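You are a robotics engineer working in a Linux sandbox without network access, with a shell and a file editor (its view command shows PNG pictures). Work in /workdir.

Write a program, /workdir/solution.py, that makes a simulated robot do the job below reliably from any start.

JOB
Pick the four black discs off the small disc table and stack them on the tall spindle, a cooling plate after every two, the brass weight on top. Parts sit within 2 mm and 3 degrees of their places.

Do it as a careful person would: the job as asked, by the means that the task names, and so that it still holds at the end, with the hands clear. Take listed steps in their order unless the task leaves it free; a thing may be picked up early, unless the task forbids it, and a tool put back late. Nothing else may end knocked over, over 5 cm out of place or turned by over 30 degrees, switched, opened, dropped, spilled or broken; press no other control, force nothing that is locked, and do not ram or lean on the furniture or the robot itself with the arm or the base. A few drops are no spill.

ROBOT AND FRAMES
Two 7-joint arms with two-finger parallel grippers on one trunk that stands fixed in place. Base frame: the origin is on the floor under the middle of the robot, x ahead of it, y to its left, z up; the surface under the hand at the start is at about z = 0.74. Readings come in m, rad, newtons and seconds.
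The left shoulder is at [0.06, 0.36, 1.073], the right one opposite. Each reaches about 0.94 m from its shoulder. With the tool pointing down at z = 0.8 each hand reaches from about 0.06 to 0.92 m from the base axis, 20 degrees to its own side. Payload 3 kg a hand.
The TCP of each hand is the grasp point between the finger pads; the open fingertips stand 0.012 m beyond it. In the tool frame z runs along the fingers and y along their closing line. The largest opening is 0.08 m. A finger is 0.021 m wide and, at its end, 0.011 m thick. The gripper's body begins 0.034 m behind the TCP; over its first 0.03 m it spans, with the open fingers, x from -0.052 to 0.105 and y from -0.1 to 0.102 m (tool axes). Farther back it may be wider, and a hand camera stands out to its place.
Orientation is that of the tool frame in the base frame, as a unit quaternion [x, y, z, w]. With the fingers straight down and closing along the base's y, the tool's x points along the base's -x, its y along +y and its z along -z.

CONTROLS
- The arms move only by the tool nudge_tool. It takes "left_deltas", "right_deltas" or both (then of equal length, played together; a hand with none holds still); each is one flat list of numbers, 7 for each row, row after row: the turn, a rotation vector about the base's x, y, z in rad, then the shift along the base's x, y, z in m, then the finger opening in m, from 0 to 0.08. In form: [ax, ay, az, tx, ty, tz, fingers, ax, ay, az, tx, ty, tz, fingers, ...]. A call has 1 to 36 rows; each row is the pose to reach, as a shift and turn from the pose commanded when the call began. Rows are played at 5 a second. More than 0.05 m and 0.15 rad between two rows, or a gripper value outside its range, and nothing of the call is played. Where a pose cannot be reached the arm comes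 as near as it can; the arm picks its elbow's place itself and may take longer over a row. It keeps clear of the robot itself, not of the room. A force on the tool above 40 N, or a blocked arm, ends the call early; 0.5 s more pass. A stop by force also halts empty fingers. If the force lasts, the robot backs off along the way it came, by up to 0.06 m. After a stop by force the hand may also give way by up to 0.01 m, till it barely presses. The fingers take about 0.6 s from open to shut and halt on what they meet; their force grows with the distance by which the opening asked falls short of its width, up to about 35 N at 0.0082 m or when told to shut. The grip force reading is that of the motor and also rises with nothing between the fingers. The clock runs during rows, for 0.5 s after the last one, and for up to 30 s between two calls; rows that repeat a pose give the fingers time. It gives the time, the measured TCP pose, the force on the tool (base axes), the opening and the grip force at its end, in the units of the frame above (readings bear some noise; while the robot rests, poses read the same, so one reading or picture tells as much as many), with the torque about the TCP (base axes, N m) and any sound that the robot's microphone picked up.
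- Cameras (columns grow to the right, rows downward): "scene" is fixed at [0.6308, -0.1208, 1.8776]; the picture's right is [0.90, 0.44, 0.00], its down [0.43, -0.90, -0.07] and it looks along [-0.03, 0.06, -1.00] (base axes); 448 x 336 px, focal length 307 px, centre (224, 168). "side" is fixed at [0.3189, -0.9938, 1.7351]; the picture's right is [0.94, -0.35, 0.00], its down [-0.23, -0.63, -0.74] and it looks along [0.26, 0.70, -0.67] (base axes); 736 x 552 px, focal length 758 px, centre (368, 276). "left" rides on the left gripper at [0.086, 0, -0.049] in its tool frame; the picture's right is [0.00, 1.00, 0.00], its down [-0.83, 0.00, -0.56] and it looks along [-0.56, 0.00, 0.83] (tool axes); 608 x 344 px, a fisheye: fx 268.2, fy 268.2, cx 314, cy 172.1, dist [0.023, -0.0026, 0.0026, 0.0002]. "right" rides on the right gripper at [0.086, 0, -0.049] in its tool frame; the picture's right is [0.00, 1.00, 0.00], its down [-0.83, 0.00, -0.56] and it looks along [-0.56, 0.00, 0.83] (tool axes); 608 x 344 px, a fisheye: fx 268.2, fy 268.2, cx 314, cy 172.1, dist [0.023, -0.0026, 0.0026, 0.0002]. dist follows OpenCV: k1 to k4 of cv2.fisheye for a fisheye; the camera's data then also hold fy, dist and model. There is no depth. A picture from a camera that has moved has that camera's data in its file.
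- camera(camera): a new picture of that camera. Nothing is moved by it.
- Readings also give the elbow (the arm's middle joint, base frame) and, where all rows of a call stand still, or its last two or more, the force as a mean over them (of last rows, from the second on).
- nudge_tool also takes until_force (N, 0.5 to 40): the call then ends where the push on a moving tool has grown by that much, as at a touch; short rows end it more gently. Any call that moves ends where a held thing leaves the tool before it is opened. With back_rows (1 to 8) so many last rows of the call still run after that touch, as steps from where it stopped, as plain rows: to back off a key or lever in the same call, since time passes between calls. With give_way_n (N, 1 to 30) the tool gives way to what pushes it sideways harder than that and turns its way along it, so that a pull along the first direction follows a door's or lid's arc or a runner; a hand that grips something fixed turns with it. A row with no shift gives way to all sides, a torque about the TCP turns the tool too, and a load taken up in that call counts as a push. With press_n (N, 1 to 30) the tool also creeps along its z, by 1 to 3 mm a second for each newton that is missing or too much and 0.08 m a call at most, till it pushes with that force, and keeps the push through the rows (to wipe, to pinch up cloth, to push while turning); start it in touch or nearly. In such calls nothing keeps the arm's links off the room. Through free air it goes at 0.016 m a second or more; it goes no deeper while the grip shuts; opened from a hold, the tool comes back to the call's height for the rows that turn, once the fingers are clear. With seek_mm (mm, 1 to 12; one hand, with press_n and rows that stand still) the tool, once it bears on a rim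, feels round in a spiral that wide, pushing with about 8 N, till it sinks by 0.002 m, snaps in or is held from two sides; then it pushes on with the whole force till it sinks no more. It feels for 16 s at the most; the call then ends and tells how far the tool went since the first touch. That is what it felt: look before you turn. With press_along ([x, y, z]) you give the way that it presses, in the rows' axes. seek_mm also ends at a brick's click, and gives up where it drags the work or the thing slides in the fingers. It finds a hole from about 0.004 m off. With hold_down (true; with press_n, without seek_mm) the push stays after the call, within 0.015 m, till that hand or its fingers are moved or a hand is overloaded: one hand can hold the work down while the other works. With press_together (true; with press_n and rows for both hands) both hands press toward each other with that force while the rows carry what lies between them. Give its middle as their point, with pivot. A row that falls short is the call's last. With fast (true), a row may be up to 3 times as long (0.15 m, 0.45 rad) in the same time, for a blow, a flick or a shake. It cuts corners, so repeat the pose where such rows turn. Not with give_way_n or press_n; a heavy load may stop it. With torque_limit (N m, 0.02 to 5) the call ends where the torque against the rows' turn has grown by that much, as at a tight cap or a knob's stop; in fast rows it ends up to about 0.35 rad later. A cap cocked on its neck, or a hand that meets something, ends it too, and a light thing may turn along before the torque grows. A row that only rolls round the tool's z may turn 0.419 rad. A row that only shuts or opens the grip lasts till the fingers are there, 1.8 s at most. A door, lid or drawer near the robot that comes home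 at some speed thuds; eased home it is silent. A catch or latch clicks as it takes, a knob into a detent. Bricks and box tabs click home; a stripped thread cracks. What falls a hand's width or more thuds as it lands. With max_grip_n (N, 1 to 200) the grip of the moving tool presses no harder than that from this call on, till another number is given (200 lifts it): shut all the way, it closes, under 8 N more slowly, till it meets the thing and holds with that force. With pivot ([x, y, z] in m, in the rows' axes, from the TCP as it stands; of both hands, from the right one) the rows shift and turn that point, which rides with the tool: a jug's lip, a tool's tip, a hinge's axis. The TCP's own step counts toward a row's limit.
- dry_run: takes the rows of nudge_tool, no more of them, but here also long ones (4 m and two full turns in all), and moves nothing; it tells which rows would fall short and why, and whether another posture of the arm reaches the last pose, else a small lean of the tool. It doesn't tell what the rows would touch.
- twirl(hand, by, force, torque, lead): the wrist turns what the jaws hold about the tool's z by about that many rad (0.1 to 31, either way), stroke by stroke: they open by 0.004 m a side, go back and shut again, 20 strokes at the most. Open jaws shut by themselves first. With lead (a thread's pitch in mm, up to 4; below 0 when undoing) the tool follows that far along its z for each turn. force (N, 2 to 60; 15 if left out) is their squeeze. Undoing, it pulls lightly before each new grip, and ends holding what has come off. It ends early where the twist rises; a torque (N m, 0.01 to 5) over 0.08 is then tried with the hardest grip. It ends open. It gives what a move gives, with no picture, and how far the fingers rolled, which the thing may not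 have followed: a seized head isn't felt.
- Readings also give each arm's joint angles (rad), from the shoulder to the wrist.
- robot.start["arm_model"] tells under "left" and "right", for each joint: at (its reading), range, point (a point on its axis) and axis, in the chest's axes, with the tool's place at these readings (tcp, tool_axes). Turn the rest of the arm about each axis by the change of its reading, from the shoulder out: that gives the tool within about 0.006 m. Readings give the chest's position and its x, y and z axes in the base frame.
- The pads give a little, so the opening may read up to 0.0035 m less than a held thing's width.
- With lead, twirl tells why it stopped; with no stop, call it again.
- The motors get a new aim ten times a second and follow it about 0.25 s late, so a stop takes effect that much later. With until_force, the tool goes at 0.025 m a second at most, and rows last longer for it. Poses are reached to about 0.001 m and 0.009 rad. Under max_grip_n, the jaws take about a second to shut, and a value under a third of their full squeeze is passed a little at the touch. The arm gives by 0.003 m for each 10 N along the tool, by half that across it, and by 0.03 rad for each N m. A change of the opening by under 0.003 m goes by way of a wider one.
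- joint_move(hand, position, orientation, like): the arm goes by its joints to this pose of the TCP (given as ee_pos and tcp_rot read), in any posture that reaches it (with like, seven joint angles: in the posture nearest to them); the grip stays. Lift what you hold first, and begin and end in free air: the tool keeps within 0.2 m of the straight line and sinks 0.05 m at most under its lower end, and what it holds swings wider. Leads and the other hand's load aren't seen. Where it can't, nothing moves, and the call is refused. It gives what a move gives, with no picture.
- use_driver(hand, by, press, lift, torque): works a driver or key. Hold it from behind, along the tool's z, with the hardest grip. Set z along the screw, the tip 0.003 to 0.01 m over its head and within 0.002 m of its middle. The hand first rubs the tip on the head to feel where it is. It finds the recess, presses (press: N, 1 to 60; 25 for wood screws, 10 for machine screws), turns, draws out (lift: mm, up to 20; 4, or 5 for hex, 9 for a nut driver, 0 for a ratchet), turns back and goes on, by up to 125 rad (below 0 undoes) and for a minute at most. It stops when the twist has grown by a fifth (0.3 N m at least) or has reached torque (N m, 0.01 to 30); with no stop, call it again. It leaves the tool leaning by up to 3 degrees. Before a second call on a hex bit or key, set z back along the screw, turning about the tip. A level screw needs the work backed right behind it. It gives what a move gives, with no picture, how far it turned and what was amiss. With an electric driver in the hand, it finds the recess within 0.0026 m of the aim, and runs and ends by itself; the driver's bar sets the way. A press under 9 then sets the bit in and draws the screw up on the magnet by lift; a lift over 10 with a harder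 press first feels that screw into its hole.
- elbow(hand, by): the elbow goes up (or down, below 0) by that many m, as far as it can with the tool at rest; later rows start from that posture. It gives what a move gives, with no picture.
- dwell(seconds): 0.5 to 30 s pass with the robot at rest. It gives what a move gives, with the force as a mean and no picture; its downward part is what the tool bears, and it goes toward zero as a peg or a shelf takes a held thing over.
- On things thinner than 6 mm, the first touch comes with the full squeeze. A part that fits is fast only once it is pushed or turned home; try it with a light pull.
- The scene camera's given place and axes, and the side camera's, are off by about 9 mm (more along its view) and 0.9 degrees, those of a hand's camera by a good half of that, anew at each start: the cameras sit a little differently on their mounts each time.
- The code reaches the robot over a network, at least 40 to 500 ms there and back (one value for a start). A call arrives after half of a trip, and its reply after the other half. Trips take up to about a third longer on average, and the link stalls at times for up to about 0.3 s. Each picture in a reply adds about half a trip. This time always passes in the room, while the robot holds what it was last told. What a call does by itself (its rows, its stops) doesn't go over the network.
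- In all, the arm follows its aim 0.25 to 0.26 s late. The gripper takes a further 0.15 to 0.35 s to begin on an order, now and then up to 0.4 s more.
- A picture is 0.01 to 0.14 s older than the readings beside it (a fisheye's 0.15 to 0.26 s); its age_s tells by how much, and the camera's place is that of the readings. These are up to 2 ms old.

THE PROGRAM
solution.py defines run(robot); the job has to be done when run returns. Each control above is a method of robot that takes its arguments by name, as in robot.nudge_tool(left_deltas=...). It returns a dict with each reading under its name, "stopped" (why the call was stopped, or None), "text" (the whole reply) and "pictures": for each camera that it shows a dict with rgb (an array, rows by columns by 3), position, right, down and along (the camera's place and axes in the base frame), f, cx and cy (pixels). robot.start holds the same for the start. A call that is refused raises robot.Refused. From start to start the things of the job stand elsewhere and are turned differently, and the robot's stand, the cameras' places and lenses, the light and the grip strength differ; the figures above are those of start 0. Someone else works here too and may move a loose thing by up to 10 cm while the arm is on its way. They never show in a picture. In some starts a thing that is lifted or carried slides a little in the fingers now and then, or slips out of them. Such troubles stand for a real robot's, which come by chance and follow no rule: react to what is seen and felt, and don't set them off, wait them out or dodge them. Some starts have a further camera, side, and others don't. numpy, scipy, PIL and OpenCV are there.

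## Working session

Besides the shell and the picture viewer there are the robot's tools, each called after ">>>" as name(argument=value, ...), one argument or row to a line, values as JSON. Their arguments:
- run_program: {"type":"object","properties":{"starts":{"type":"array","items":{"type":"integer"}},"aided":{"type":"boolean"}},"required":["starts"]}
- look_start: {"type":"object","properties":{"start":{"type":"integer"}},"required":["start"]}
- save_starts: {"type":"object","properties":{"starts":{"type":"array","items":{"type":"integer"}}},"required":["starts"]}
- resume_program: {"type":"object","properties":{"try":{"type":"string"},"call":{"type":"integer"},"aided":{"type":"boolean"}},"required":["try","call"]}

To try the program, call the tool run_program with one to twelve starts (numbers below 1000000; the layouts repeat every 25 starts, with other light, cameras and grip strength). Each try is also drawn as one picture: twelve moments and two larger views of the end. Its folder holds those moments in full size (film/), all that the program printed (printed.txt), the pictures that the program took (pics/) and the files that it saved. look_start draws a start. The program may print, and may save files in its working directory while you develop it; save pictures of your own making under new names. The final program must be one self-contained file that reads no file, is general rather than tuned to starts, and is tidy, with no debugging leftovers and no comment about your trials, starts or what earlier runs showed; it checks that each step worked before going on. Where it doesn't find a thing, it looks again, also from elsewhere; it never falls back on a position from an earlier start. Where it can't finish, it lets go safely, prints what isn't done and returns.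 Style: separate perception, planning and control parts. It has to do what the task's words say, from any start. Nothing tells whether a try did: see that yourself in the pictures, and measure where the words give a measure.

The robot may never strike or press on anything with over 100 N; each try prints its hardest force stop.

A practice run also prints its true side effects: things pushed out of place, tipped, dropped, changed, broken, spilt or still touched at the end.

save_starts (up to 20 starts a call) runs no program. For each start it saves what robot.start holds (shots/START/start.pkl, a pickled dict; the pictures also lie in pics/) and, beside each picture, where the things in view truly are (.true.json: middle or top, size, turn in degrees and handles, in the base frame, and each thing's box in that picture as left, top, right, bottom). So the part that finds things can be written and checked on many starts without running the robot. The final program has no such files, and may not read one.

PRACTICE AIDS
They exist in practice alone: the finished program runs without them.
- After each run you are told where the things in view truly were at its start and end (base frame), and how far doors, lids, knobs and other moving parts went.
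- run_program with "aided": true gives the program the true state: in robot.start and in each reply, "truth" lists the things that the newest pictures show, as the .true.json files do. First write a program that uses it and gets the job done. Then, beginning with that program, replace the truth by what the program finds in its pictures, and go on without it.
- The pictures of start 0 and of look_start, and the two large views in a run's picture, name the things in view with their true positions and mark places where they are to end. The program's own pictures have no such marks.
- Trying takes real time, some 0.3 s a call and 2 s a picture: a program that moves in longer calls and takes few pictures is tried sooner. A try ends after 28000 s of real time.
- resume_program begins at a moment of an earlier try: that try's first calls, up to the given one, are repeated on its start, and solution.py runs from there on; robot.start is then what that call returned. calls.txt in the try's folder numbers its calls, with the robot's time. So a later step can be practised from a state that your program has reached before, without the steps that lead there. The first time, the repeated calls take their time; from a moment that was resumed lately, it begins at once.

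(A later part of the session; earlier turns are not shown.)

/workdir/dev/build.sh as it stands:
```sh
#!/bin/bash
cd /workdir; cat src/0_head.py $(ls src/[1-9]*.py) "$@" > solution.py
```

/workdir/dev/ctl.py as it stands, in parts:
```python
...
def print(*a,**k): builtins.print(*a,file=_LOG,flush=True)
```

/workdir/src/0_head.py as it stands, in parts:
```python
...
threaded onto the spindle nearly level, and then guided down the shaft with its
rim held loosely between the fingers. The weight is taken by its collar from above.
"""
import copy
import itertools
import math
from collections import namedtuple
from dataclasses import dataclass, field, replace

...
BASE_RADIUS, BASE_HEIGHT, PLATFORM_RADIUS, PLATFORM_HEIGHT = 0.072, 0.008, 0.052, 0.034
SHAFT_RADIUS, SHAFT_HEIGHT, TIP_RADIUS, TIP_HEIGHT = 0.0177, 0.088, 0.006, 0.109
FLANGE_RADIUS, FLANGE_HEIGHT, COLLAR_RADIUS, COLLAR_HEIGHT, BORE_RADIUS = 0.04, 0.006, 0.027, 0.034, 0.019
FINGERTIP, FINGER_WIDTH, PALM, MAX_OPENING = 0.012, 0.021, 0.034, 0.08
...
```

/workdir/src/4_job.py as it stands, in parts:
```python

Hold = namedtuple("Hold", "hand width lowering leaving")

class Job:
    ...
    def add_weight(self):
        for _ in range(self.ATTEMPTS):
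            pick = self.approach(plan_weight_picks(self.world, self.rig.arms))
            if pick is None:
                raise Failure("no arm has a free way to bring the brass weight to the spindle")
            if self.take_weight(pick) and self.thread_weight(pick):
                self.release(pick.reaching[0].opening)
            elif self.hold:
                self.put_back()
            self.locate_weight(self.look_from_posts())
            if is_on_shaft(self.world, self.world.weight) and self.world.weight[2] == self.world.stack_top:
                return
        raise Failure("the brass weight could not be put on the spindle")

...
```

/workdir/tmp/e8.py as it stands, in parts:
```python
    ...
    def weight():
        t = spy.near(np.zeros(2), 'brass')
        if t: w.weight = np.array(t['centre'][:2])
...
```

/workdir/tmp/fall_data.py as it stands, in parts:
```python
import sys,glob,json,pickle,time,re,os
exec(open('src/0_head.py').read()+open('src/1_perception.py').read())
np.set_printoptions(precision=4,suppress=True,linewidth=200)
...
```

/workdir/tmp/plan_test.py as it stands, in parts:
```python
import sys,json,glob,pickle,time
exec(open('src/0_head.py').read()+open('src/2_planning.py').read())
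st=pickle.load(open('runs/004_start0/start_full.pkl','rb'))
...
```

>>> run_program(
  starts=[19,5,8,11],
  aided=true,
)

```text
start 19: the program ran to its end; ended at 312 s after 150 calls; force stops 0; side effects: none; picture: runs/038_start19/film.png
truly, at the start (base frame, m): black disc middle [0.529, 0.283, 0.813], turned -90.0 degrees; black disc middle [0.529, 0.076, 0.813], turned -90.0 degrees; small cooling plate middle [0.736, -0.13, 0.813], turned -90.0 degrees; black disc middle [0.736, 0.283, 0.813], turned -90.0 degrees; black disc middle [0.736, 0.076, 0.813], turned -90.0 degrees; small cooling plate middle [0.736, -0.34, 0.813], turned -90.0 degrees; brass ring weight middle [0.551, -0.337, 0.757], turned -35.0 degrees
truly, at the end (base frame, m): black disc middle [0.528, -0.145, 0.776], turned -115.0 degrees; black disc middle [0.528, -0.145, 0.775], turned -108.0 degrees; small cooling plate middle [0.528, -0.145, 0.784], turned -78.0 degrees; black disc middle [0.528, -0.145, 0.781], turned -90.0 degrees; black disc middle [0.528, -0.145, 0.782], turned -112.0 degrees; small cooling plate middle [0.528, -0.145, 0.778], turned -76.0 degrees; brass ring weight middle [0.528, -0.145, 0.803], turned -34.0 degrees
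Done: four discs, two cooling plates and the brass weight are on the spindle.

start 5: the program ran to its end; ended at 304 s after 137 calls; force stops 0; side effects: none; picture: runs/038_start5/film.png
truly, at the start (base frame, m): black disc middle [0.629, 0.384, 0.813], turned -90.0 degrees; black disc middle [0.629, 0.177, 0.813], turned -90.0 degrees; small cooling plate middle [0.836, -0.03, 0.813], turned -90.0 degrees; black disc middle [0.836, 0.384, 0.813], turned -90.0 degrees; black disc middle [0.836, 0.177, 0.813], turned -90.0 degrees; small cooling plate middle [0.836, -0.24, 0.813], turned -90.0 degrees; brass ring weight middle [0.736, -0.356, 0.757], turned -134.0 degrees
truly, at the end (base frame, m): black disc middle [0.628, -0.045, 0.776], turned -101.0 degrees; black disc middle [0.628, -0.045, 0.775], turned -107.0 degrees; small cooling plate middle [0.628, -0.045, 0.784], turned -64.0 degrees; black disc middle [0.628, -0.045, 0.781], turned -89.0 degrees; black disc middle [0.628, -0.045, 0.782], turned -111.0 degrees; small cooling plate middle [0.628, -0.044, 0.778], turned -83.0 degrees; brass ring weight middle [0.628, -0.044, 0.803], turned -134.0 degrees
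Done: four discs, two cooling plates and the brass weight are on the spindle.

start 8: the program ran to its end; ended at 215 s after 122 calls; force stops 0; side effects: none; picture: runs/038_start8/film.png
truly, at the start (base frame, m): black disc middle [0.529, 0.283, 0.813], turned -90.0 degrees; black disc middle [0.529, 0.076, 0.813], turned -90.0 degrees; small cooling plate middle [0.736, -0.13, 0.813], turned -90.0 degrees; black disc middle [0.736, 0.283, 0.813], turned -90.0 degrees; black disc middle [0.736, 0.076, 0.813], turned -90.0 degrees; small cooling plate middle [0.736, -0.34, 0.813], turned -90.0 degrees; brass ring weight middle [0.609, -0.05, 0.757], turned 150.0 degrees
truly, at the end (base frame, m): black disc middle [0.528, -0.145, 0.776], turned -110.0 degrees; black disc middle [0.528, -0.145, 0.775], turned -107.0 degrees; small cooling plate middle [0.528, -0.145, 0.784], turned -70.0 degrees; black disc middle [0.528, -0.145, 0.781], turned -86.0 degrees; black disc middle [0.528, -0.145, 0.782], turned -85.0 degrees; small cooling plate middle [0.528, -0.145, 0.778], turned -65.0 degrees; brass ring weight middle [0.609, -0.05, 0.757], turned 150.0 degrees
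Stopped: no arm has a free way to bring the brass weight to the spindle. Not stacked: brass weight.

start 11: the program ran to its end; ended at 265 s after 140 calls; force stops 0; side effects: none; picture: runs/038_start11/film.png
truly, at the start (base frame, m): black disc middle [0.579, 0.284, 0.813], turned -90.0 degrees; black disc middle [0.579, 0.077, 0.813], turned -90.0 degrees; small cooling plate middle [0.786, -0.13, 0.813], turned -90.0 degrees; black disc middle [0.786, 0.284, 0.813], turned -90.0 degrees; black disc middle [0.786, 0.077, 0.813], turned -90.0 degrees; small cooling plate middle [0.786, -0.34, 0.813], turned -90.0 degrees; brass ring weight middle [0.687, -0.349, 0.757], turned 51.0 degrees
truly, at the end (base frame, m): black disc middle [0.578, -0.145, 0.776], turned -110.0 degrees; black disc middle [0.578, -0.144, 0.775], turned -108.0 degrees; small cooling plate middle [0.578, -0.144, 0.784], turned -63.0 degrees; black disc middle [0.579, -0.145, 0.781], turned -89.0 degrees; black disc middle [0.578, -0.145, 0.782], turned -114.0 degrees; small cooling plate middle [0.578, -0.145, 0.778], turned -64.0 degrees; brass ring weight middle [0.578, -0.144, 0.803], turned 50.0 degrees
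Done: four discs, two cooling plates and the brass weight are on the spindle.
```

```bash
cd /workdir && cp tmp/clean_v2.py solution.py; for d in runs/038_*; do echo $d; awk '/^--- brass/{on=1} on' $d/log.txt | grep -v -E "cam |dry|[lr]j " | sed -E 's/stopped in |\((left|right) hand\): |; the comm.*//g' | cut -c1-135; done
```

```text
runs/038_start11
--- brass weight right [ 0.6858 -0.353   0.768 ] [ 0.2198  0.262  -0.9397] [0.604  0.7198 0.342 ]
126 rn t229 (0.686 -0.353 0.879) p70 F(0 0 -1) o71.6 g0 |brass (0.687 -0.349 0.757) t0 in(-38 -1 116)
     fit [ 0.6882 -0.3493  0.7414] support 0.95/0.50
   * refind_weight [ 0.6879 -0.3497  0.74  ] 0.1s
128 rn t235 (0.687 -0.349 0.768) p70 F(0 -0 0) o71.6 g0 |brass (0.687 -0.349 0.757) t0 in(-3 0 10)
129 rn t236 (0.687 -0.349 0.768) p70 F(-0 -0 -0) o53.9 g25 |brass (0.688 -0.349 0.757) t0 in(-3 1 10)
130 rn t238 (0.689 -0.350 0.770) p70 F(-0 -0 -5) o53.9 g25 |brass (0.688 -0.349 0.760) t0 in(-4 -1 10)
131 rn t240 (0.689 -0.351 0.898) p70 F(-1 1 -4) o53.9 g25 |brass (0.688 -0.350 0.886) t0 in(-3 -1 11)
     fit [ 0.6896 -0.3524  0.8722] support 0.69/0.50
   * find_held_weight [ 0.6895 -0.3524  0.8722] 0.6s
133 rn t243 (0.575 -0.142 0.896) p70 F(0 0 -4) o53.9 g25 |brass (0.576 -0.142 0.885) t0 in(-3 0 11)
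134 rn t248 (0.579 -0.144 0.825) p70 F(0 -1 -6) o53.9 g25 |black (0.578 -0.144 0.775) t0 in(-17 -1 47)
135 rn t248 (0.576 -0.145 0.816) p70 F(0 -1 -5) o53.9 g25 |black (0.578 -0.144 0.775) t0 in(-13 1 39)
136 rn t249 (0.576 -0.144 0.816) p70 F(0 0 -0) o71.8 g0 |black (0.578 -0.144 0.775) t0 in(-13 1 39)
137 rn t259 (0.577 -0.145 1.030) p70 F(0 -0 0) o71.8 g0
     fit [ 0.5776 -0.1495  0.7399] support 0.43/0.70
     fit [ 0.5779 -0.1464  0.7876] support 0.79/0.70
   * find_weight [ 0.5779 -0.1456  0.7868] 1.1s
runs/038_start19
--- brass weight right [ 0.5494 -0.3391  0.768 ] [ 0.3368  0.0594 -0.9397] [-0.9254 -0.1632 -0.342 ]
123 rn t246 (0.549 -0.340 0.878) p70 F(-1 0 0) o72.4 g0 |brass (0.551 -0.337 0.757) t0 in(40 2 114)
     fit [ 0.5486 -0.3383  0.7415] support 0.83/0.50
   * refind_weight [ 0.5487 -0.3382  0.74  ] 0.1s
125 rn t252 (0.550 -0.338 0.769) p70 F(0 -0 0) o72.4 g0 |brass (0.551 -0.337 0.757) t0 in(3 0 12)
126 rn t254 (0.550 -0.338 0.769) p70 F(-2 -0 3) o53.9 g45 |brass (0.551 -0.338 0.757) t0 in(3 -0 11)
127 rn t255 (0.550 -0.339 0.770) p70 F(-0 0 -6) o53.9 g45 |brass (0.551 -0.338 0.757) t0 in(3 0 13)
128 rn t257 (0.548 -0.340 0.891) p70 F(-1 1 0) o0.0 g33 |brass (0.555 -0.348 0.757) t0 in(42 -9 128) STOP row 7 the held thing left the
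   WEIGHT MOVED [ 0.551 -0.338  0.757] [ 0.555 -0.348  0.757]
129 rn t259 (0.550 -0.341 0.893) p70 F(-1 1 -1) o72.1 g0 |brass (0.555 -0.348 0.757) t0 in(43 -8 129)
130 rn t266 (0.546 -0.339 1.031) p70 F(1 -0 0) o72.1 g0
     fit [ 0.5548 -0.3497  0.7408] support 0.92/0.70
   * find_weight [ 0.5549 -0.3493  0.74  ] 0.6s
--- brass weight right [ 0.5549 -0.3493  0.768 ] [ 0.342   0.     -0.9397] [-0.9397  0.     -0.342 ]
136 rn t276 (0.555 -0.349 0.879) p70 F(1 0 -1) o72.1 g0 |brass (0.555 -0.348 0.757) t0 in(42 2 114)
     fit [ 0.5552 -0.3489  0.7399] support 0.86/0.50
   * refind_weight [ 0.5553 -0.349   0.74  ] 0.1s
138 rn t282 (0.557 -0.349 0.769) p70 F(-0 -0 -0) o72.1 g0 |brass (0.555 -0.348 0.757) t0 in(6 1 11)
139 rn t284 (0.556 -0.349 0.769) p70 F(-1 -1 2) o52.8 g45 |brass (0.555 -0.349 0.757) t0 in(6 0 11)
140 rn t285 (0.556 -0.349 0.770) p70 F(0 0 -4) o52.8 g45 |brass (0.554 -0.349 0.758) t0 in(6 0 10)
141 rn t287 (0.556 -0.347 0.897) p70 F(-1 0 -5) o52.8 g45 |brass (0.554 -0.348 0.886) t0 in(6 -1 10)
     fit [ 0.5702 -0.3494  0.8697] support 0.65/0.50
   * find_held_weight [ 0.5502 -0.3493  0.8712] 0.6s
143 rn t290 (0.532 -0.142 0.896) p70 F(-1 -0 -5) o52.8 g45 |brass (0.531 -0.143 0.884) t0 in(6 -1 11)
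144 rn t295 (0.530 -0.145 0.824) p70 F(-3 -2 -5) o53.0 g45 |black (0.528 -0.145 0.775) t0 in(19 -0 45)
145 rn t296 (0.530 -0.146 0.817) p70 F(-2 1 -5) o53.0 g45 |black (0.528 -0.145 0.775) t0 in(16 1 39)
146 rn t297 (0.530 -0.146 0.817) p70 F(1 -0 0) o71.6 g0 |black (0.528 -0.145 0.775) t0 in(16 2 39)
147 rn t307 (0.532 -0.144 1.030) p70 F(-1 0 0) o71.6 g0
     fit [ 0.5332 -0.1379  0.7394] support 0.42/0.70
     fit [ 0.5286 -0.1424  0.7873] support 0.76/0.70
   * find_weight [ 0.5285 -0.1426  0.7868] 1.6s
runs/038_start5
--- brass weight right [ 0.7355 -0.3575  0.768 ] [-0.342  -0.     -0.9397] [-0.9397  0.      0.342 ]
123 rn t266 (0.735 -0.357 0.879) p70 F(-0 -1 -0) o72.0 g0 |brass (0.736 -0.356 0.757) t0 in(-43 1 115)
     fit [ 0.7345 -0.3565  0.7417] support 0.92/0.50
   * refind_weight [ 0.7349 -0.3563  0.74  ] 0.1s
125 rn t272 (0.735 -0.358 0.769) p70 F(-0 0 0) o72.0 g0 |brass (0.736 -0.356 0.757) t0 in(-5 2 11)
126 rn t274 (0.735 -0.357 0.769) p70 F(-1 -0 3) o53.8 g34 |brass (0.736 -0.357 0.757) t0 in(-5 0 11)
127 rn t276 (0.734 -0.357 0.768) p70 F(0 -0 -4) o53.8 g34 |brass (0.736 -0.357 0.757) t0 in(-5 -0 10)
128 rn t278 (0.735 -0.357 0.897) p70 F(1 0 -5) o53.8 g34 |brass (0.736 -0.357 0.886) t0 in(-5 1 10)
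     fit [ 0.7345 -0.3573  0.8729] support 0.78/0.50
   * find_held_weight [ 0.7346 -0.3573  0.873 ] 0.7s
130 rn t283 (0.629 -0.044 0.897) p70 F(0 -0 -4) o53.8 g34 |brass (0.630 -0.044 0.886) t1 in(-4 -0 10)
131 rn t287 (0.627 -0.045 0.825) p70 F(1 -0 -4) o53.8 g34 |black (0.628 -0.045 0.775) t0 in(-17 0 46)
132 rn t288 (0.626 -0.043 0.818) p70 F(-0 -1 -5) o53.8 g34 |black (0.628 -0.045 0.775) t0 in(-16 -2 40)
133 rn t290 (0.628 -0.043 0.818) p70 F(1 -0 1) o71.9 g0 |black (0.628 -0.045 0.775) t0 in(-15 -2 40)
134 rn t299 (0.627 -0.043 1.031) p70 F(-1 -0 -1) o71.9 g0
     fit [ 0.6282 -0.0469  0.74  ] support 0.44/0.70
     fit [ 0.627  -0.0461  0.7877] support 0.78/0.70
   * find_weight [ 0.627  -0.0454  0.7868] 1.7s
runs/038_start8
```

```bash
cd /workdir && dev/build.sh && cat > dev/unused.py <<'EOF'
import ast,re,collections
src=open('/workdir/solution.py').read(); t=ast.parse(src)
loads=collections.Counter(n.id for n in ast.walk(t) if isinstance(n,ast.Name) and isinstance(n.ctx,ast.Load))
loads+=collections.Counter(n.attr for n in ast.walk(t) if isinstance(n,ast.Attribute) and isinstance(n.ctx,ast.Load))
defs=set()
for n in ast.walk(t):
    if isinstance(n,(ast.FunctionDef,ast.ClassDef)): defs.add(n.name)
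    elif isinstance(n,ast.Name) and isinstance(n.ctx,ast.Store): defs.add(n.id)
    elif isinstance(n,ast.Attribute) and isinstance(n.ctx,ast.Store): defs.add(n.attr)
    elif isinstance(n,ast.alias): defs.add((n.asname or n.name))
print('unused',[d for d in defs if not loads[d] and not d.startswith('_') and d!='run'])
for f in ast.walk(t):
    if isinstance(f,ast.FunctionDef):
        used={n.id for n in ast.walk(f) if isinstance(n,ast.Name) and isinstance(n.ctx,ast.Load)}
        stored={n.id for n in ast.walk(f) if isinstance(n,ast.Name) and isinstance(n.ctx,ast.Store)}|{a.arg for a in f.args.args}
        if stored-used-{'_','self'}: print(f.name,stored-used-{'_','self'})
print('long',[i+1 for i,l in enumerate(src.split('\n')) if len(l)>120],'lines',src.count('\n'),'blank runs',len(re.findall('\n\n\n\n',src)))
EOF
python3 dev/unused.py; grep -n -B3 -A4 "^# ---.*" solution.py | grep -v "^--$" | cut -c1-100 | head -50
```

```text
unused ['BORE_RADIUS', 'TIP_RADIUS', 'SHAFT_HEIGHT']
long [] lines 1367 blank runs 1
101-    return cv2.Rodrigues(np.asarray(vector, float))[0]
102-
103-
104:# ----------------------------------------------------------------------------
105-# Perception
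106:# ----------------------------------------------------------------------------
107-
108-# Standard deviations of a shift (m) and a turn (rad), axis by axis.
109-READING_SLACK = np.repeat([0.001, 0.004], 3)
110-MOUNT_SLACK = np.repeat([0.004, 0.01], 3)
465-def find_seated_part(views, world, kind):
466-    """A part that lies flat on those stacked before it; None if it does not."""
467-    return best_fit(views, [flat_body(kind, point(world.spindle, world.stack_top), THREADED)], 0
468:# ----------------------------------------------------------------------------
469-# Planning
470:# ----------------------------------------------------------------------------
471-
472-Pose = namedtuple("Pose", "position axes opening")
473-CARRY_HEIGHT, SWING_HEIGHT = BENCH + 0.21, BENCH + 0.29
474-THREAD_PITCH = 12
973-                yield WeightPick(hand, posture, path, reaching, lifting)
974-
975-
976:# ----------------------------------------------------------------------------
977-# Control
978:# ----------------------------------------------------------------------------
979-
980-class Rig:
981-    """The robot's controls, with the pose that each hand was last told to take."""
982-
```

```bash
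cd /workdir && python3 - <<'EOF'
import re
p='src/0_head.py'; s=open(p).read()
s=s.replace('''rim held loosely between the fingers. The weight is taken by its collar from above.
"""''','''rim held loosely between the fingers. The weight is taken by its collar from above.
What slips out of the hand is found anew and picked up where it lies.

Perception fits the things' round edges to the hand cameras' pictures, planning picks
grips and paths that keep clear of the fixtures, and control carries them out and
checks each step.
"""''')
s=s.replace("SHAFT_RADIUS, SHAFT_HEIGHT, TIP_RADIUS, TIP_HEIGHT = 0.0177, 0.088, 0.006, 0.109","SHAFT_RADIUS, TIP_HEIGHT = 0.0177, 0.109")
s=s.replace("COLLAR_HEIGHT, BORE_RADIUS = 0.04, 0.006, 0.027, 0.034, 0.019","COLLAR_HEIGHT = 0.04, 0.006, 0.027, 0.034")
open(p,'w').write(s)
p='src/4_job.py'; s=open(p).read()
s=s.replace("self.world.weight[2] == self.world.stack_top:","math.isclose(self.world.weight[2], self.world.stack_top):")
s=s.replace('''Hold = namedtuple(''','''# A closed hand, the width of its load, and the poses that would put the load back and take the hand away.
Hold = namedtuple(''')
open(p,'w').write(s)
for i,p in enumerate(['src/0_head.py','src/1_perception.py','src/2_planning.py','src/3_rig.py','src/4_job.py']):
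    s=open(p).read().strip('\n'); s=re.sub('\n{4,}','\n\n\n',s)
    open(p,'w').write(s+('\n' if i==4 else '\n\n\n'))
EOF
dev/build.sh; python3 dev/unused.py; grep -n "isclose" solution.py
```

```text
unused []
long [] lines 1374 blank runs 0
654:    return grid[(np.isclose(grid, low) | np.isclose(grid, high)).any(axis=1)]
1325:            if is_on_shaft(self.world, self.world.weight) and math.isclose(self.world.weight[2], self.world.stack_top):
```

```bash
cd /workdir && cp solution.py tmp/clean_v2.py && rm -rf tmp/src_v2 && cp -r src tmp/src_v2
```

```text
(no output)
```

>>> run_program(
  starts=[100,101,102,103,104,105,106,107,108,109,110,111],
)

```text
start 100: the program ran to its end; ended at 285 s after 138 calls; force stops 0; side effects: none; picture: runs/039_start100/film.png
truly, at the start (base frame, m): black disc middle [0.579, 0.284, 0.813], turned -90.0 degrees; black disc middle [0.579, 0.077, 0.813], turned -90.0 degrees; small cooling plate middle [0.786, -0.13, 0.813], turned -90.0 degrees; black disc middle [0.786, 0.284, 0.813], turned -90.0 degrees; black disc middle [0.786, 0.077, 0.813], turned -90.0 degrees; small cooling plate middle [0.786, -0.34, 0.813], turned -90.0 degrees; brass ring weight middle [0.66, -0.035, 0.757], turned -172.0 degrees
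truly, at the end (base frame, m): black disc middle [0.578, -0.145, 0.776], turned -110.0 degrees; black disc middle [0.578, -0.145, 0.775], turned -110.0 degrees; small cooling plate middle [0.578, -0.145, 0.784], turned -74.0 degrees; black disc middle [0.578, -0.145, 0.781], turned -97.0 degrees; black disc middle [0.578, -0.145, 0.782], turned -87.0 degrees; small cooling plate middle [0.578, -0.145, 0.778], turned -65.0 degrees; brass ring weight middle [0.578, -0.144, 0.803], turned -169.0 degrees
Done: four discs, two cooling plates and the brass weight are on the spindle.

start 101: the program ran to its end; ended at 126 s after 69 calls; force stops 0; side effects: none; picture: runs/039_start101/film.png
truly, at the start (base frame, m): black disc middle [0.629, 0.384, 0.813], turned -90.0 degrees; black disc middle [0.629, 0.177, 0.813], turned -90.0 degrees; small cooling plate middle [0.836, -0.03, 0.813], turned -90.0 degrees; black disc middle [0.836, 0.384, 0.813], turned -90.0 degrees; black disc middle [0.836, 0.177, 0.813], turned -90.0 degrees; small cooling plate middle [0.836, -0.24, 0.813], turned -90.0 degrees; brass ring weight middle [0.745, -0.177, 0.757], turned 58.0 degrees
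truly, at the end (base frame, m): black disc middle [0.629, 0.384, 0.813], turned -90.0 degrees; black disc middle [0.625, -0.046, 0.826], turned -106.0 degrees; small cooling plate middle [0.836, -0.03, 0.813], turned -90.0 degrees; black disc middle [0.836, 0.384, 0.813], turned -90.0 degrees; black disc middle [0.836, 0.177, 0.813], turned -90.0 degrees; small cooling plate middle [0.836, -0.24, 0.813], turned -90.0 degrees; brass ring weight middle [0.745, -0.177, 0.757], turned 58.0 degrees
Stopped: a black disc does not lie flat on the spindle. Not stacked: black disc, black disc, cooling plate, black disc, black disc, cooling plate, brass weight.

start 102: the program ran to its end; ended at 263 s after 137 calls; force stops 0; side effects: none; picture: runs/039_start102/film.png
truly, at the start (base frame, m): black disc middle [0.529, 0.283, 0.813], turned -90.0 degrees; black disc middle [0.529, 0.076, 0.813], turned -90.0 degrees; small cooling plate middle [0.736, -0.13, 0.813], turned -90.0 degrees; black disc middle [0.736, 0.283, 0.813], turned -90.0 degrees; black disc middle [0.736, 0.076, 0.813], turned -90.0 degrees; small cooling plate middle [0.736, -0.34, 0.813], turned -90.0 degrees; brass ring weight middle [0.462, -0.277, 0.757], turned 68.0 degrees
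truly, at the end (base frame, m): black disc middle [0.528, -0.145, 0.776], turned -113.0 degrees; black disc middle [0.528, -0.145, 0.775], turned -108.0 degrees; small cooling plate middle [0.528, -0.145, 0.784], turned -53.0 degrees; black disc middle [0.528, -0.145, 0.781], turned -88.0 degrees; black disc middle [0.528, -0.145, 0.782], turned -115.0 degrees; small cooling plate middle [0.528, -0.145, 0.778], turned -50.0 degrees; brass ring weight middle [0.528, -0.145, 0.803], turned 69.0 degrees
Done: four discs, two cooling plates and the brass weight are on the spindle.

start 103: the program ran to its end; ended at 258 s after 141 calls; force stops 0; side effects: none; picture: runs/039_start103/film.png
truly, at the start (base frame, m): black disc middle [0.629, 0.234, 0.813], turned -90.0 degrees; black disc middle [0.629, 0.027, 0.813], turned -90.0 degrees; small cooling plate middle [0.836, -0.18, 0.813], turned -90.0 degrees; black disc middle [0.836, 0.234, 0.813], turned -90.0 degrees; black disc middle [0.836, 0.027, 0.813], turned -90.0 degrees; small cooling plate middle [0.836, -0.39, 0.813], turned -90.0 degrees; brass ring weight middle [0.628, -0.374, 0.757], turned 96.0 degrees
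truly, at the end (base frame, m): black disc middle [0.628, -0.195, 0.776], turned -112.0 degrees; black disc middle [0.628, -0.194, 0.775], turned -109.0 degrees; small cooling plate middle [0.628, -0.195, 0.784], turned -88.0 degrees; black disc middle [0.628, -0.195, 0.781], turned -86.0 degrees; black disc middle [0.628, -0.195, 0.782], turned -112.0 degrees; small cooling plate middle [0.628, -0.195, 0.778], turned -85.0 degrees; brass ring weight middle [0.628, -0.195, 0.803], turned 97.0 degrees
Done: four discs, two cooling plates and the brass weight are on the spindle.

start 104: the program ran to its end; ended at 252 s after 137 calls; force stops 0; side effects: none; picture: runs/039_start104/film.png
truly, at the start (base frame, m): black disc middle [0.529, 0.383, 0.813], turned -90.0 degrees; black disc middle [0.529, 0.176, 0.813], turned -90.0 degrees; small cooling plate middle [0.736, -0.03, 0.813], turned -90.0 degrees; black disc middle [0.736, 0.383, 0.813], turned -90.0 degrees; black disc middle [0.736, 0.176, 0.813], turned -90.0 degrees; small cooling plate middle [0.736, -0.24, 0.813], turned -90.0 degrees; brass ring weight middle [0.44, -0.196, 0.757], turned 176.0 degrees
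truly, at the end (base frame, m): black disc middle [0.528, -0.045, 0.776], turned -90.0 degrees; black disc middle [0.528, -0.045, 0.775], turned -116.0 degrees; small cooling plate middle [0.528, -0.045, 0.784], turned -64.0 degrees; black disc middle [0.528, -0.045, 0.781], turned -89.0 degrees; black disc middle [0.528, -0.045, 0.782], turned -116.0 degrees; small cooling plate middle [0.528, -0.045, 0.778], turned -66.0 degrees; brass ring weight middle [0.528, -0.045, 0.803], turned 171.0 degrees
Done: four discs, two cooling plates and the brass weight are on the spindle.

start 105: the program ran to its end; ended at 262 s after 137 calls; force stops 0; side effects: none; picture: runs/039_start105/film.png
truly, at the start (base frame, m): black disc middle [0.629, 0.384, 0.813], turned -90.0 degrees; black disc middle [0.629, 0.177, 0.813], turned -90.0 degrees; small cooling plate middle [0.836, -0.03, 0.813], turned -90.0 degrees; black disc middle [0.836, 0.384, 0.813], turned -90.0 degrees; black disc middle [0.836, 0.177, 0.813], turned -90.0 degrees; small cooling plate middle [0.836, -0.24, 0.813], turned -90.0 degrees; brass ring weight middle [0.736, -0.356, 0.757], turned -134.0 degrees
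truly, at the end (base frame, m): black disc middle [0.628, -0.045, 0.776], turned -99.0 degrees; black disc middle [0.628, -0.045, 0.775], turned -106.0 degrees; small cooling plate middle [0.628, -0.045, 0.784], turned -64.0 degrees; black disc middle [0.628, -0.045, 0.781], turned -89.0 degrees; black disc middle [0.628, -0.045, 0.782], turned -112.0 degrees; small cooling plate middle [0.628, -0.045, 0.778], turned -83.0 degrees; brass ring weight middle [0.628, -0.045, 0.803], turned -134.0 degrees
Done: four discs, two cooling plates and the brass weight are on the spindle.

start 106: the program ran to its end; ended at 265 s after 137 calls; force stops 0; side effects: none; picture: runs/039_start106/film.png
truly, at the start (base frame, m): black disc middle [0.629, 0.384, 0.813], turned -90.0 degrees; black disc middle [0.629, 0.177, 0.813], turned -90.0 degrees; small cooling plate middle [0.836, -0.03, 0.813], turned -90.0 degrees; black disc middle [0.836, 0.384, 0.813], turned -90.0 degrees; black disc middle [0.836, 0.177, 0.813], turned -90.0 degrees; small cooling plate middle [0.836, -0.24, 0.813], turned -90.0 degrees; brass ring weight middle [0.616, -0.219, 0.757], turned -127.0 degrees
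truly, at the end (base frame, m): black disc middle [0.628, -0.045, 0.776], turned -99.0 degrees; black disc middle [0.628, -0.045, 0.775], turned -105.0 degrees; small cooling plate middle [0.628, -0.045, 0.784], turned -96.0 degrees; black disc middle [0.628, -0.045, 0.781], turned -88.0 degrees; black disc middle [0.628, -0.044, 0.782], turned -111.0 degrees; small cooling plate middle [0.628, -0.045, 0.778], turned -99.0 degrees; brass ring weight middle [0.628, -0.045, 0.803], turned -126.0 degrees
Done: four discs, two cooling plates and the brass weight are on the spindle.

start 107: the program ran to its end; ended at 265 s after 137 calls; force stops 0; side effects: none; picture: runs/039_start107/film.png
truly, at the start (base frame, m): black disc middle [0.529, 0.384, 0.813], turned -90.0 degrees; black disc middle [0.529, 0.177, 0.813], turned -90.0 degrees; small cooling plate middle [0.736, -0.03, 0.813], turned -90.0 degrees; black disc middle [0.736, 0.384, 0.813], turned -90.0 degrees; black disc middle [0.736, 0.177, 0.813], turned -90.0 degrees; small cooling plate middle [0.736, -0.24, 0.813], turned -90.0 degrees; brass ring weight middle [0.603, 0.047, 0.757], turned 31.0 degrees
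truly, at the end (base frame, m): black disc middle [0.528, -0.045, 0.776], turned -90.0 degrees; black disc middle [0.528, -0.045, 0.775], turned -116.0 degrees; small cooling plate middle [0.528, -0.045, 0.784], turned -64.0 degrees; black disc middle [0.528, -0.045, 0.781], turned -86.0 degrees; black disc middle [0.528, -0.045, 0.782], turned -97.0 degrees; small cooling plate middle [0.528, -0.045, 0.778], turned -64.0 degrees; brass ring weight middle [0.528, -0.044, 0.803], turned 31.0 degrees
Done: four discs, two cooling plates and the brass weight are on the spindle.

start 108: the program ran to its end; ended at 304 s after 137 calls; force stops 0; side effects: none; picture: runs/039_start108/film.png
truly, at the start (base frame, m): black disc middle [0.529, 0.284, 0.813], turned -90.0 degrees; black disc middle [0.529, 0.077, 0.813], turned -90.0 degrees; small cooling plate middle [0.736, -0.13, 0.813], turned -90.0 degrees; black disc middle [0.736, 0.284, 0.813], turned -90.0 degrees; black disc middle [0.736, 0.077, 0.813], turned -90.0 degrees; small cooling plate middle [0.736, -0.34, 0.813], turned -90.0 degrees; brass ring weight middle [0.609, -0.05, 0.757], turned 150.0 degrees
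truly, at the end (base frame, m): black disc middle [0.528, -0.145, 0.776], turned -115.0 degrees; black disc middle [0.528, -0.145, 0.775], turned -108.0 degrees; small cooling plate middle [0.528, -0.145, 0.784], turned -70.0 degrees; black disc middle [0.528, -0.145, 0.781], turned -87.0 degrees; black disc middle [0.528, -0.145, 0.782], turned -85.0 degrees; small cooling plate middle [0.528, -0.145, 0.778], turned -64.0 degrees; brass ring weight middle [0.528, -0.145, 0.803], turned 150.0 degrees
Done: four discs, two cooling plates and the brass weight are on the spindle.

start 109: the program ran to its end; ended at 258 s after 137 calls; force stops 0; side effects: none; picture: runs/039_start109/film.png
truly, at the start (base frame, m): black disc middle [0.529, 0.334, 0.813], turned -90.0 degrees; black disc middle [0.529, 0.127, 0.813], turned -90.0 degrees; small cooling plate middle [0.736, -0.08, 0.813], turned -90.0 degrees; black disc middle [0.736, 0.334, 0.813], turned -90.0 degrees; black disc middle [0.736, 0.127, 0.813], turned -90.0 degrees; small cooling plate middle [0.736, -0.29, 0.813], turned -90.0 degrees; brass ring weight middle [0.599, -0.335, 0.757], turned 172.0 degrees
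truly, at the end (base frame, m): black disc middle [0.528, -0.095, 0.776], turned -87.0 degrees; black disc middle [0.528, -0.095, 0.775], turned -108.0 degrees; small cooling plate middle [0.528, -0.094, 0.784], turned -63.0 degrees; black disc middle [0.528, -0.095, 0.781], turned -98.0 degrees; black disc middle [0.528, -0.095, 0.782], turned -112.0 degrees; small cooling plate middle [0.528, -0.095, 0.778], turned -63.0 degrees; brass ring weight middle [0.528, -0.095, 0.803], turned 169.0 degrees
Done: four discs, two cooling plates and the brass weight are on the spindle.

start 110: the program ran to its end; ended at 249 s after 139 calls; force stops 0; side effects: none; picture: runs/039_start110/film.png
truly, at the start (base frame, m): black disc middle [0.529, 0.233, 0.813], turned -90.0 degrees; black disc middle [0.529, 0.026, 0.813], turned -90.0 degrees; small cooling plate middle [0.736, -0.18, 0.813], turned -90.0 degrees; black disc middle [0.736, 0.233, 0.813], turned -90.0 degrees; black disc middle [0.736, 0.026, 0.813], turned -90.0 degrees; small cooling plate middle [0.736, -0.39, 0.813], turned -90.0 degrees; brass ring weight middle [0.568, -0.465, 0.757], turned -60.0 degrees
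truly, at the end (base frame, m): black disc middle [0.528, -0.195, 0.776], turned -113.0 degrees; black disc middle [0.528, -0.195, 0.775], turned -106.0 degrees; small cooling plate middle [0.528, -0.195, 0.784], turned -75.0 degrees; black disc middle [0.528, -0.195, 0.781], turned -88.0 degrees; black disc middle [0.528, -0.195, 0.782], turned -113.0 degrees; small cooling plate middle [0.528, -0.195, 0.778], turned -64.0 degrees; brass ring weight middle [0.528, -0.195, 0.803], turned -56.0 degrees
Done: four discs, two cooling plates and the brass weight are on the spindle.

start 111: the program ran to its end; ended at 275 s after 138 calls; force stops 0; side effects: none; picture: runs/039_start111/film.png
truly, at the start (base frame, m): black disc middle [0.579, 0.284, 0.813], turned -90.0 degrees; black disc middle [0.579, 0.077, 0.813], turned -90.0 degrees; small cooling plate middle [0.786, -0.13, 0.813], turned -90.0 degrees; black disc middle [0.786, 0.284, 0.813], turned -90.0 degrees; black disc middle [0.786, 0.077, 0.813], turned -90.0 degrees; small cooling plate middle [0.786, -0.34, 0.813], turned -90.0 degrees; brass ring weight middle [0.687, -0.349, 0.757], turned 51.0 degrees
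truly, at the end (base frame, m): black disc middle [0.578, -0.145, 0.776], turned -109.0 degrees; black disc middle [0.578, -0.145, 0.775], turned -109.0 degrees; small cooling plate middle [0.578, -0.145, 0.784], turned -61.0 degrees; black disc middle [0.578, -0.145, 0.781], turned -97.0 degrees; black disc middle [0.578, -0.145, 0.782], turned -114.0 degrees; small cooling plate middle [0.578, -0.145, 0.778], turned -64.0 degrees; brass ring weight middle [0.578, -0.145, 0.803], turned 51.0 degrees
Done: four discs, two cooling plates and the brass weight are on the spindle.
```

```bash
cd /workdir && ls runs | tail -15 && ls runs/039_start101 && cat runs/039_start101/printed.txt && cat runs/039_start101/calls.txt | cut -c1-260 | tail -40
```

```text
038_start19
038_start5
038_start8
039_start100
039_start101
039_start102
039_start103
039_start104
039_start105
039_start106
039_start107
039_start108
039_start109
039_start110
039_start111
calls.txt
film
film.png
pics
printed.txt
solution.py
Stopped: a black disc does not lie flat on the spindle. Not stacked: black disc, black disc, cooling plate, black disc, black disc, cooling plate, brass weight.
30 58.3 s nudge_tool
31 62.2 s nudge_tool
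32 64.6 s nudge_tool
33 68.0 s joint_move
34 68.4 s camera
35 69.0 s camera
36 72.4 s joint_move
37 72.8 s camera
38 75.1 s joint_move
39 75.5 s camera
40 78.7 s joint_move
41 79.1 s camera
42 81.7 s joint_move
43 82.1 s camera
44 85.8 s joint_move
45 86.2 s camera
46 88.4 s joint_move
47 88.9 s camera
48 92.1 s joint_move
49 92.5 s camera
50 95.0 s joint_move
51 95.4 s camera
52 98.8 s joint_move
53 99.2 s camera
54 101.4 s joint_move
55 101.9 s camera
56 105.1 s joint_move
57 105.5 s camera
58 107.9 s joint_move
59 108.4 s camera
60 112.1 s joint_move
61 112.5 s camera
62 114.8 s joint_move
63 115.1 s camera
64 118.4 s joint_move
65 118.8 s camera
66 121.3 s joint_move
67 121.7 s camera
68 123.4 s joint_move
69 125.3 s joint_move
```

```bash
cd /workdir && cat src/4_job.py
```

```text
# A closed hand, the width of its load, and the poses that would put the load back and take the hand away.
Hold = namedtuple("Hold", "hand width lowering leaving")


class Job:
    """Carries out the steps of the job, and checks each before the next."""
    ATTEMPTS, THREADING_ATTEMPTS = 8, 4

    def __init__(self, robot):
        self.rig = Rig(robot)
        self.mounts = dict.fromkeys(HANDS, FIXED)
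        self.world = None
        self.hold = None
        self.tried = []

    def do(self):
        self.survey()
        for kind in ORDER:
            self.stack(kind)
        self.add_weight()

    def give_up(self):
        if self.hold:
            self.put_back()
        if self.world:
            self.take_posts()

    def left_to_do(self):
        stacked = len(self.world.stacked) if self.world else 0
        return ", ".join([kind.name for kind in ORDER[stacked:]] + ["brass weight"])

    # Looking

    def look(self, hand):
        return View(hand, self.rig.picture(hand), self.mounts[hand])

    def look_from(self, hand, poses):
        views = []
        for pose in poses:
            self.rig.travel(hand, pose)
            views.append(self.look(hand))
        return views

    def look_around(self, middle):
        return [view for hand in HANDS for view in self.look_from(hand, survey_poses(hand, middle))]

    def take_posts(self):
        for hand in sorted(HANDS, key=lambda hand: self.rig.aim[hand].position[2]):
            self.rig.travel(hand, post(hand, self.world.spindle))

    def look_from_posts(self):
        self.take_posts()
        return [self.look(hand) for hand in HANDS]

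    def search(self, find, views):
        """Apply a finder to the views and, while it gives None, to views from elsewhere."""
        found = find(views)
        for middle in SURVEY_MIDDLES[:2]:
            if found is None:
                found = find(self.look_around(middle))
        self.take_posts()
        return found

    def survey(self):
        for middle in SURVEY_MIDDLES:
            views = self.look_around(middle)
            layout = find_layout(views)
            if layout:
                self.world, self.mounts = layout
                self.locate_weight(views)
                return
        raise Failure("the discs, the plates and the spindle were not all found")

    def locate_weight(self, views):
        self.world.weight = self.search(lambda seen: find_weight(seen, self.world), views)
        if self.world.weight is None:
            raise Failure("the brass weight was not found")

    def locate_part(self, part, views, last_place):
        """Find a part on its peg, else fallen near its last place, else near any peg."""
        found = find_waiting_part(views, part)
        for xy in (last_place[:2], *sorted(self.world.pegs, key=lambda peg: math.dist(peg, last_place[:2]))):
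            if found is None:
                hand = nearest_first(self.rig.arms, xy)[0]
                found = find_fallen_part(self.look_from(hand, inspection_poses(hand, xy)), self.world, part, xy)
                self.take_posts()
        if found is None:
            raise Failure(f"a {part.kind.name} has left its peg and was not found")
        part.foot, part.normal = found.foot, found.normal

    def check_around(self, part, views):
        """Find anew the weight, and the parts that this one lies or lay against."""
        for other in self.world.waiting:
            if other is not part and math.dist(other.foot[:2], part.foot[:2]) < 2.2 * part.kind.radius:
                self.locate_part(other, views, other.foot)
        self.locate_weight(views)

    def review(self, part, last_place):
        """Find out where a part that has left the hand has come to rest."""
        views = self.look_from_posts()
        self.locate_part(part, views, last_place)
        self.check_around(part, views)

    # Handling

    def approach(self, plans):
        """Swing to the start of the first plan that the robot can follow to its end; None if there is none."""
        for plan in itertools.islice(untried_first(plans, self.tried), 12):
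            self.tried.append(plan)
            if (self.rig.swing(plan.hand, plan.path[0], plan.posture)
                    and self.rig.can_follow(plan.hand, plan.path[1:])):
                return plan
            self.take_posts()
        return None

    def grip(self, hold):
        self.rig.set_fingers(hold.hand, 0)
        self.hold = hold

    def is_holding(self):
        return self.rig.pose(self.hold.hand).opening > max(self.hold.width - 0.004, 0.0004)

    def carry(self, poses, **pace):
        """Move the held thing, going on after a stop for as long as it is between the fingers."""
        hand, poses = self.hold.hand, [pose._replace(opening=0) for pose in poses]
        for _ in range(3):
            start = self.rig.aim[hand]
            if self.rig.move(hand, poses, **pace):
                return True
            if not self.is_holding():
                break
            poses = still_ahead(start, poses, self.rig.aim[hand])
        return False

    def release(self, opening):
        self.rig.set_fingers(self.hold.hand, opening)
        self.hold = None

    def put_back(self):
        """Open the hand; if it still holds its load, that first goes back to where it was taken."""
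        rig, (hand, _, lowering, leaving) = self.rig, self.hold
        if not self.is_holding():
            return self.release(leaving[0].opening)
        high, *low = (pose._replace(opening=0) for pose in lowering)
        rig.move(hand, [at_height(rig.aim[hand], high.position[2]), high], step=0.03)
        rig.move(hand, low, until_force=6)
        self.release(leaving[0].opening)
        rig.move(hand, leaving, until_force=12)

    # Discs and plates

    def stack(self, kind):
        for _ in range(self.ATTEMPTS):
            transfer = self.approach(plan_transfers(self.world, kind, self.rig.arms))
            if transfer is None:
                self.return_to_peg(kind)
                continue
            if self.pick(transfer) and self.thread(transfer):
                self.set_down(transfer)
                self.check_seat(transfer.part)
                return
            if self.hold:
                self.put_back()
            pose = self.rig.pose(transfer.hand)
            self.review(transfer.part, pose.position + kind.radius * pose.axes[:, 2])
        raise Failure(f"a {kind.name} could not be put on the spindle")

    def pick(self, transfer):
        rig, hand = self.rig, transfer.hand
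        above, beside, around = transfer.source.reaching()
        free, raised = transfer.source.lifting()
        if not (rig.move(hand, [at_height(above, BENCH + 0.13)]) and rig.move(hand, [beside, around], until_force=8)):
            rig.move(hand, [at_height(beside, rig.aim[hand].position[2]), above], until_force=15)
            return False
        self.grip(Hold(hand, transfer.part.kind.thickness, [raised, free, around], [around, beside]))
        return self.carry([free, raised], step=0.016, turn=0.11)

    def thread(self, transfer):
        """Bring the held part's hole over the spindle's tip; False if it has left the hand or will not go on."""
        rig, hand, kind = self.rig, transfer.hand, transfer.part.kind
        above, over, _ = transfer.target.threading()
        if not self.carry([above, over], step=0.03):
            return False
        for _ in range(self.THREADING_ATTEMPTS):
            rig.adopt_pose(hand)
            middle = self.watch_held_part(hand, kind)
            if middle is None:
                break
            _, over, on = transfer.target.threading(rig.aim[hand].axes.T @ (middle - rig.aim[hand].position))
            rig.move(hand, [over])
            rig.move(hand, [on], until_force=6)
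            middle = find_held_part(self.look(OTHER[hand]), kind, rig.pose(hand))
            if middle is not None and is_on_shaft(self.world, middle):
                return True
            rig.move(hand, [over], step=0.012)
        return False

    def watch_held_part(self, hand, kind):
        """The held part's middle as the other hand sees it, from its post or else from beside that."""
        for swerve in (0, 30):
            view, = self.look_from(OTHER[hand], [post(OTHER[hand], self.world.spindle, swerve)])
            middle = find_held_part(view, kind, self.rig.pose(hand))
            if middle is not None:
                break
        return middle

    def set_down(self, transfer):
        rig, hand = self.rig, transfer.hand
        self.release(0.012)
        rig.move(hand, transfer.target.lowering(), step=0.008, turn=0.1, until_force=12)
        clear, raised = transfer.target.leaving()
        rig.move(hand, [at_height(clear, max(clear.position[2], rig.aim[hand].position[2])), raised])

    def check_seat(self, part):
        views = self.look_from_posts()
        if self.search(lambda seen: find_seated_part(seen, self.world, part.kind), views) is None:
            raise Failure(f"a {part.kind.name} does not lie flat on the spindle")
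        self.world.waiting.remove(part)
        self.world.stacked.append(part.kind)
        self.check_around(part, views)

    def return_to_peg(self, kind):
        """Lift a fallen part by its hole and its rim, and let it down over its peg."""
        route = self.approach(plan_returns(self.world, self.rig.arms))
        if route is None:
            raise Failure(f"no arm has a free way to bring a {kind.name} to the spindle")
        rig, hand, part = self.rig, route.hand, route.part
        _, above, around, free, raised, over, placed = route.path
        rig.move(hand, [at_height(above, BENCH + 0.13)])
        if rig.move(hand, [above], until_force=6):
            rig.touch_down(hand, around)
            self.grip(Hold(hand, part.kind.radius - HOLE_RADIUS, [raised, free, around], [above]))
            if self.is_holding() and self.carry([free, raised, over], step=0.012, turn=0.08):
                rig.touch_down(hand, placed)
            self.release(MAX_OPENING)
        self.review(part, rig.pose(hand).position)

    # The weight

    def add_weight(self):
        for _ in range(self.ATTEMPTS):
            pick = self.approach(plan_weight_picks(self.world, self.rig.arms))
            if pick is None:
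                raise Failure("no arm has a free way to bring the brass weight to the spindle")
            if self.take_weight(pick) and self.thread_weight(pick):
                self.release(pick.reaching[0].opening)
            elif self.hold:
                self.put_back()
            self.locate_weight(self.look_from_posts())
            if is_on_shaft(self.world, self.world.weight) and math.isclose(self.world.weight[2], self.world.stack_top):
                return
        raise Failure("the brass weight could not be put on the spindle")

    def take_weight(self, pick):
        rig, hand = self.rig, pick.hand
        if not rig.move(hand, pick.reaching[1:2]):
            return False
        foot = refind_weight(self.look(hand), self.world.weight)
        if foot is None:
            return False
        above, around, eased, aside, raised = (
            shifted(pose, foot - self.world.weight) for pose in pick.reaching[1:] + pick.lifting)
        if not rig.move(hand, [above, around], until_force=6):
            return False
        self.grip(Hold(hand, 2 * COLLAR_RADIUS, [raised, aside, eased, around], [around]))
        if abs(rig.pose(hand).opening - self.hold.width) > 0.004:
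            self.release(around.opening)
            return False
        rig.move(hand, [eased, aside], until_force=15)
        return self.carry([raised], step=0.02) and self.is_holding()

    def thread_weight(self, pick):
        """Lower the held weight down the shaft; False if it has left the hand or will not go on."""
        rig, hand, axes = self.rig, pick.hand, pick.reaching[0].axes
        for _ in range(self.THREADING_ATTEMPTS):
            rig.adopt_pose(hand)
            foot = find_held_weight(self.look(hand), rig.pose(hand))
            offset = WEIGHT_GRIP_HEIGHT * UP if foot is None else rig.pose(hand).position - foot
            over, low = weight_threading(self.world, axes, offset)
            if not (self.carry([over], step=0.03) and self.is_holding()):
                break
            rig.move(hand, [shifted(low, 0.008 * UP)], step=0.004, give_way_n=2)
            rig.adopt_pose(hand)
            rig.move(hand, [at_height(rig.aim[hand], low.position[2])], until_force=5)
            if rig.pose(hand).position[2] < low.position[2] + 0.018:
                return True
            rig.move(hand, [at_height(rig.aim[hand], over.position[2])], step=0.01)
        return False


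def run(robot):
    job = Job(robot)
    try:
        job.do()
    except (Failure, robot.Refused) as reason:
        print(f"Stopped: {reason}. Not stacked: {job.left_to_do()}.")
        job.give_up()
    else:
        print("Done: four discs, two cooling plates and the brass weight are on the spindle.")
```

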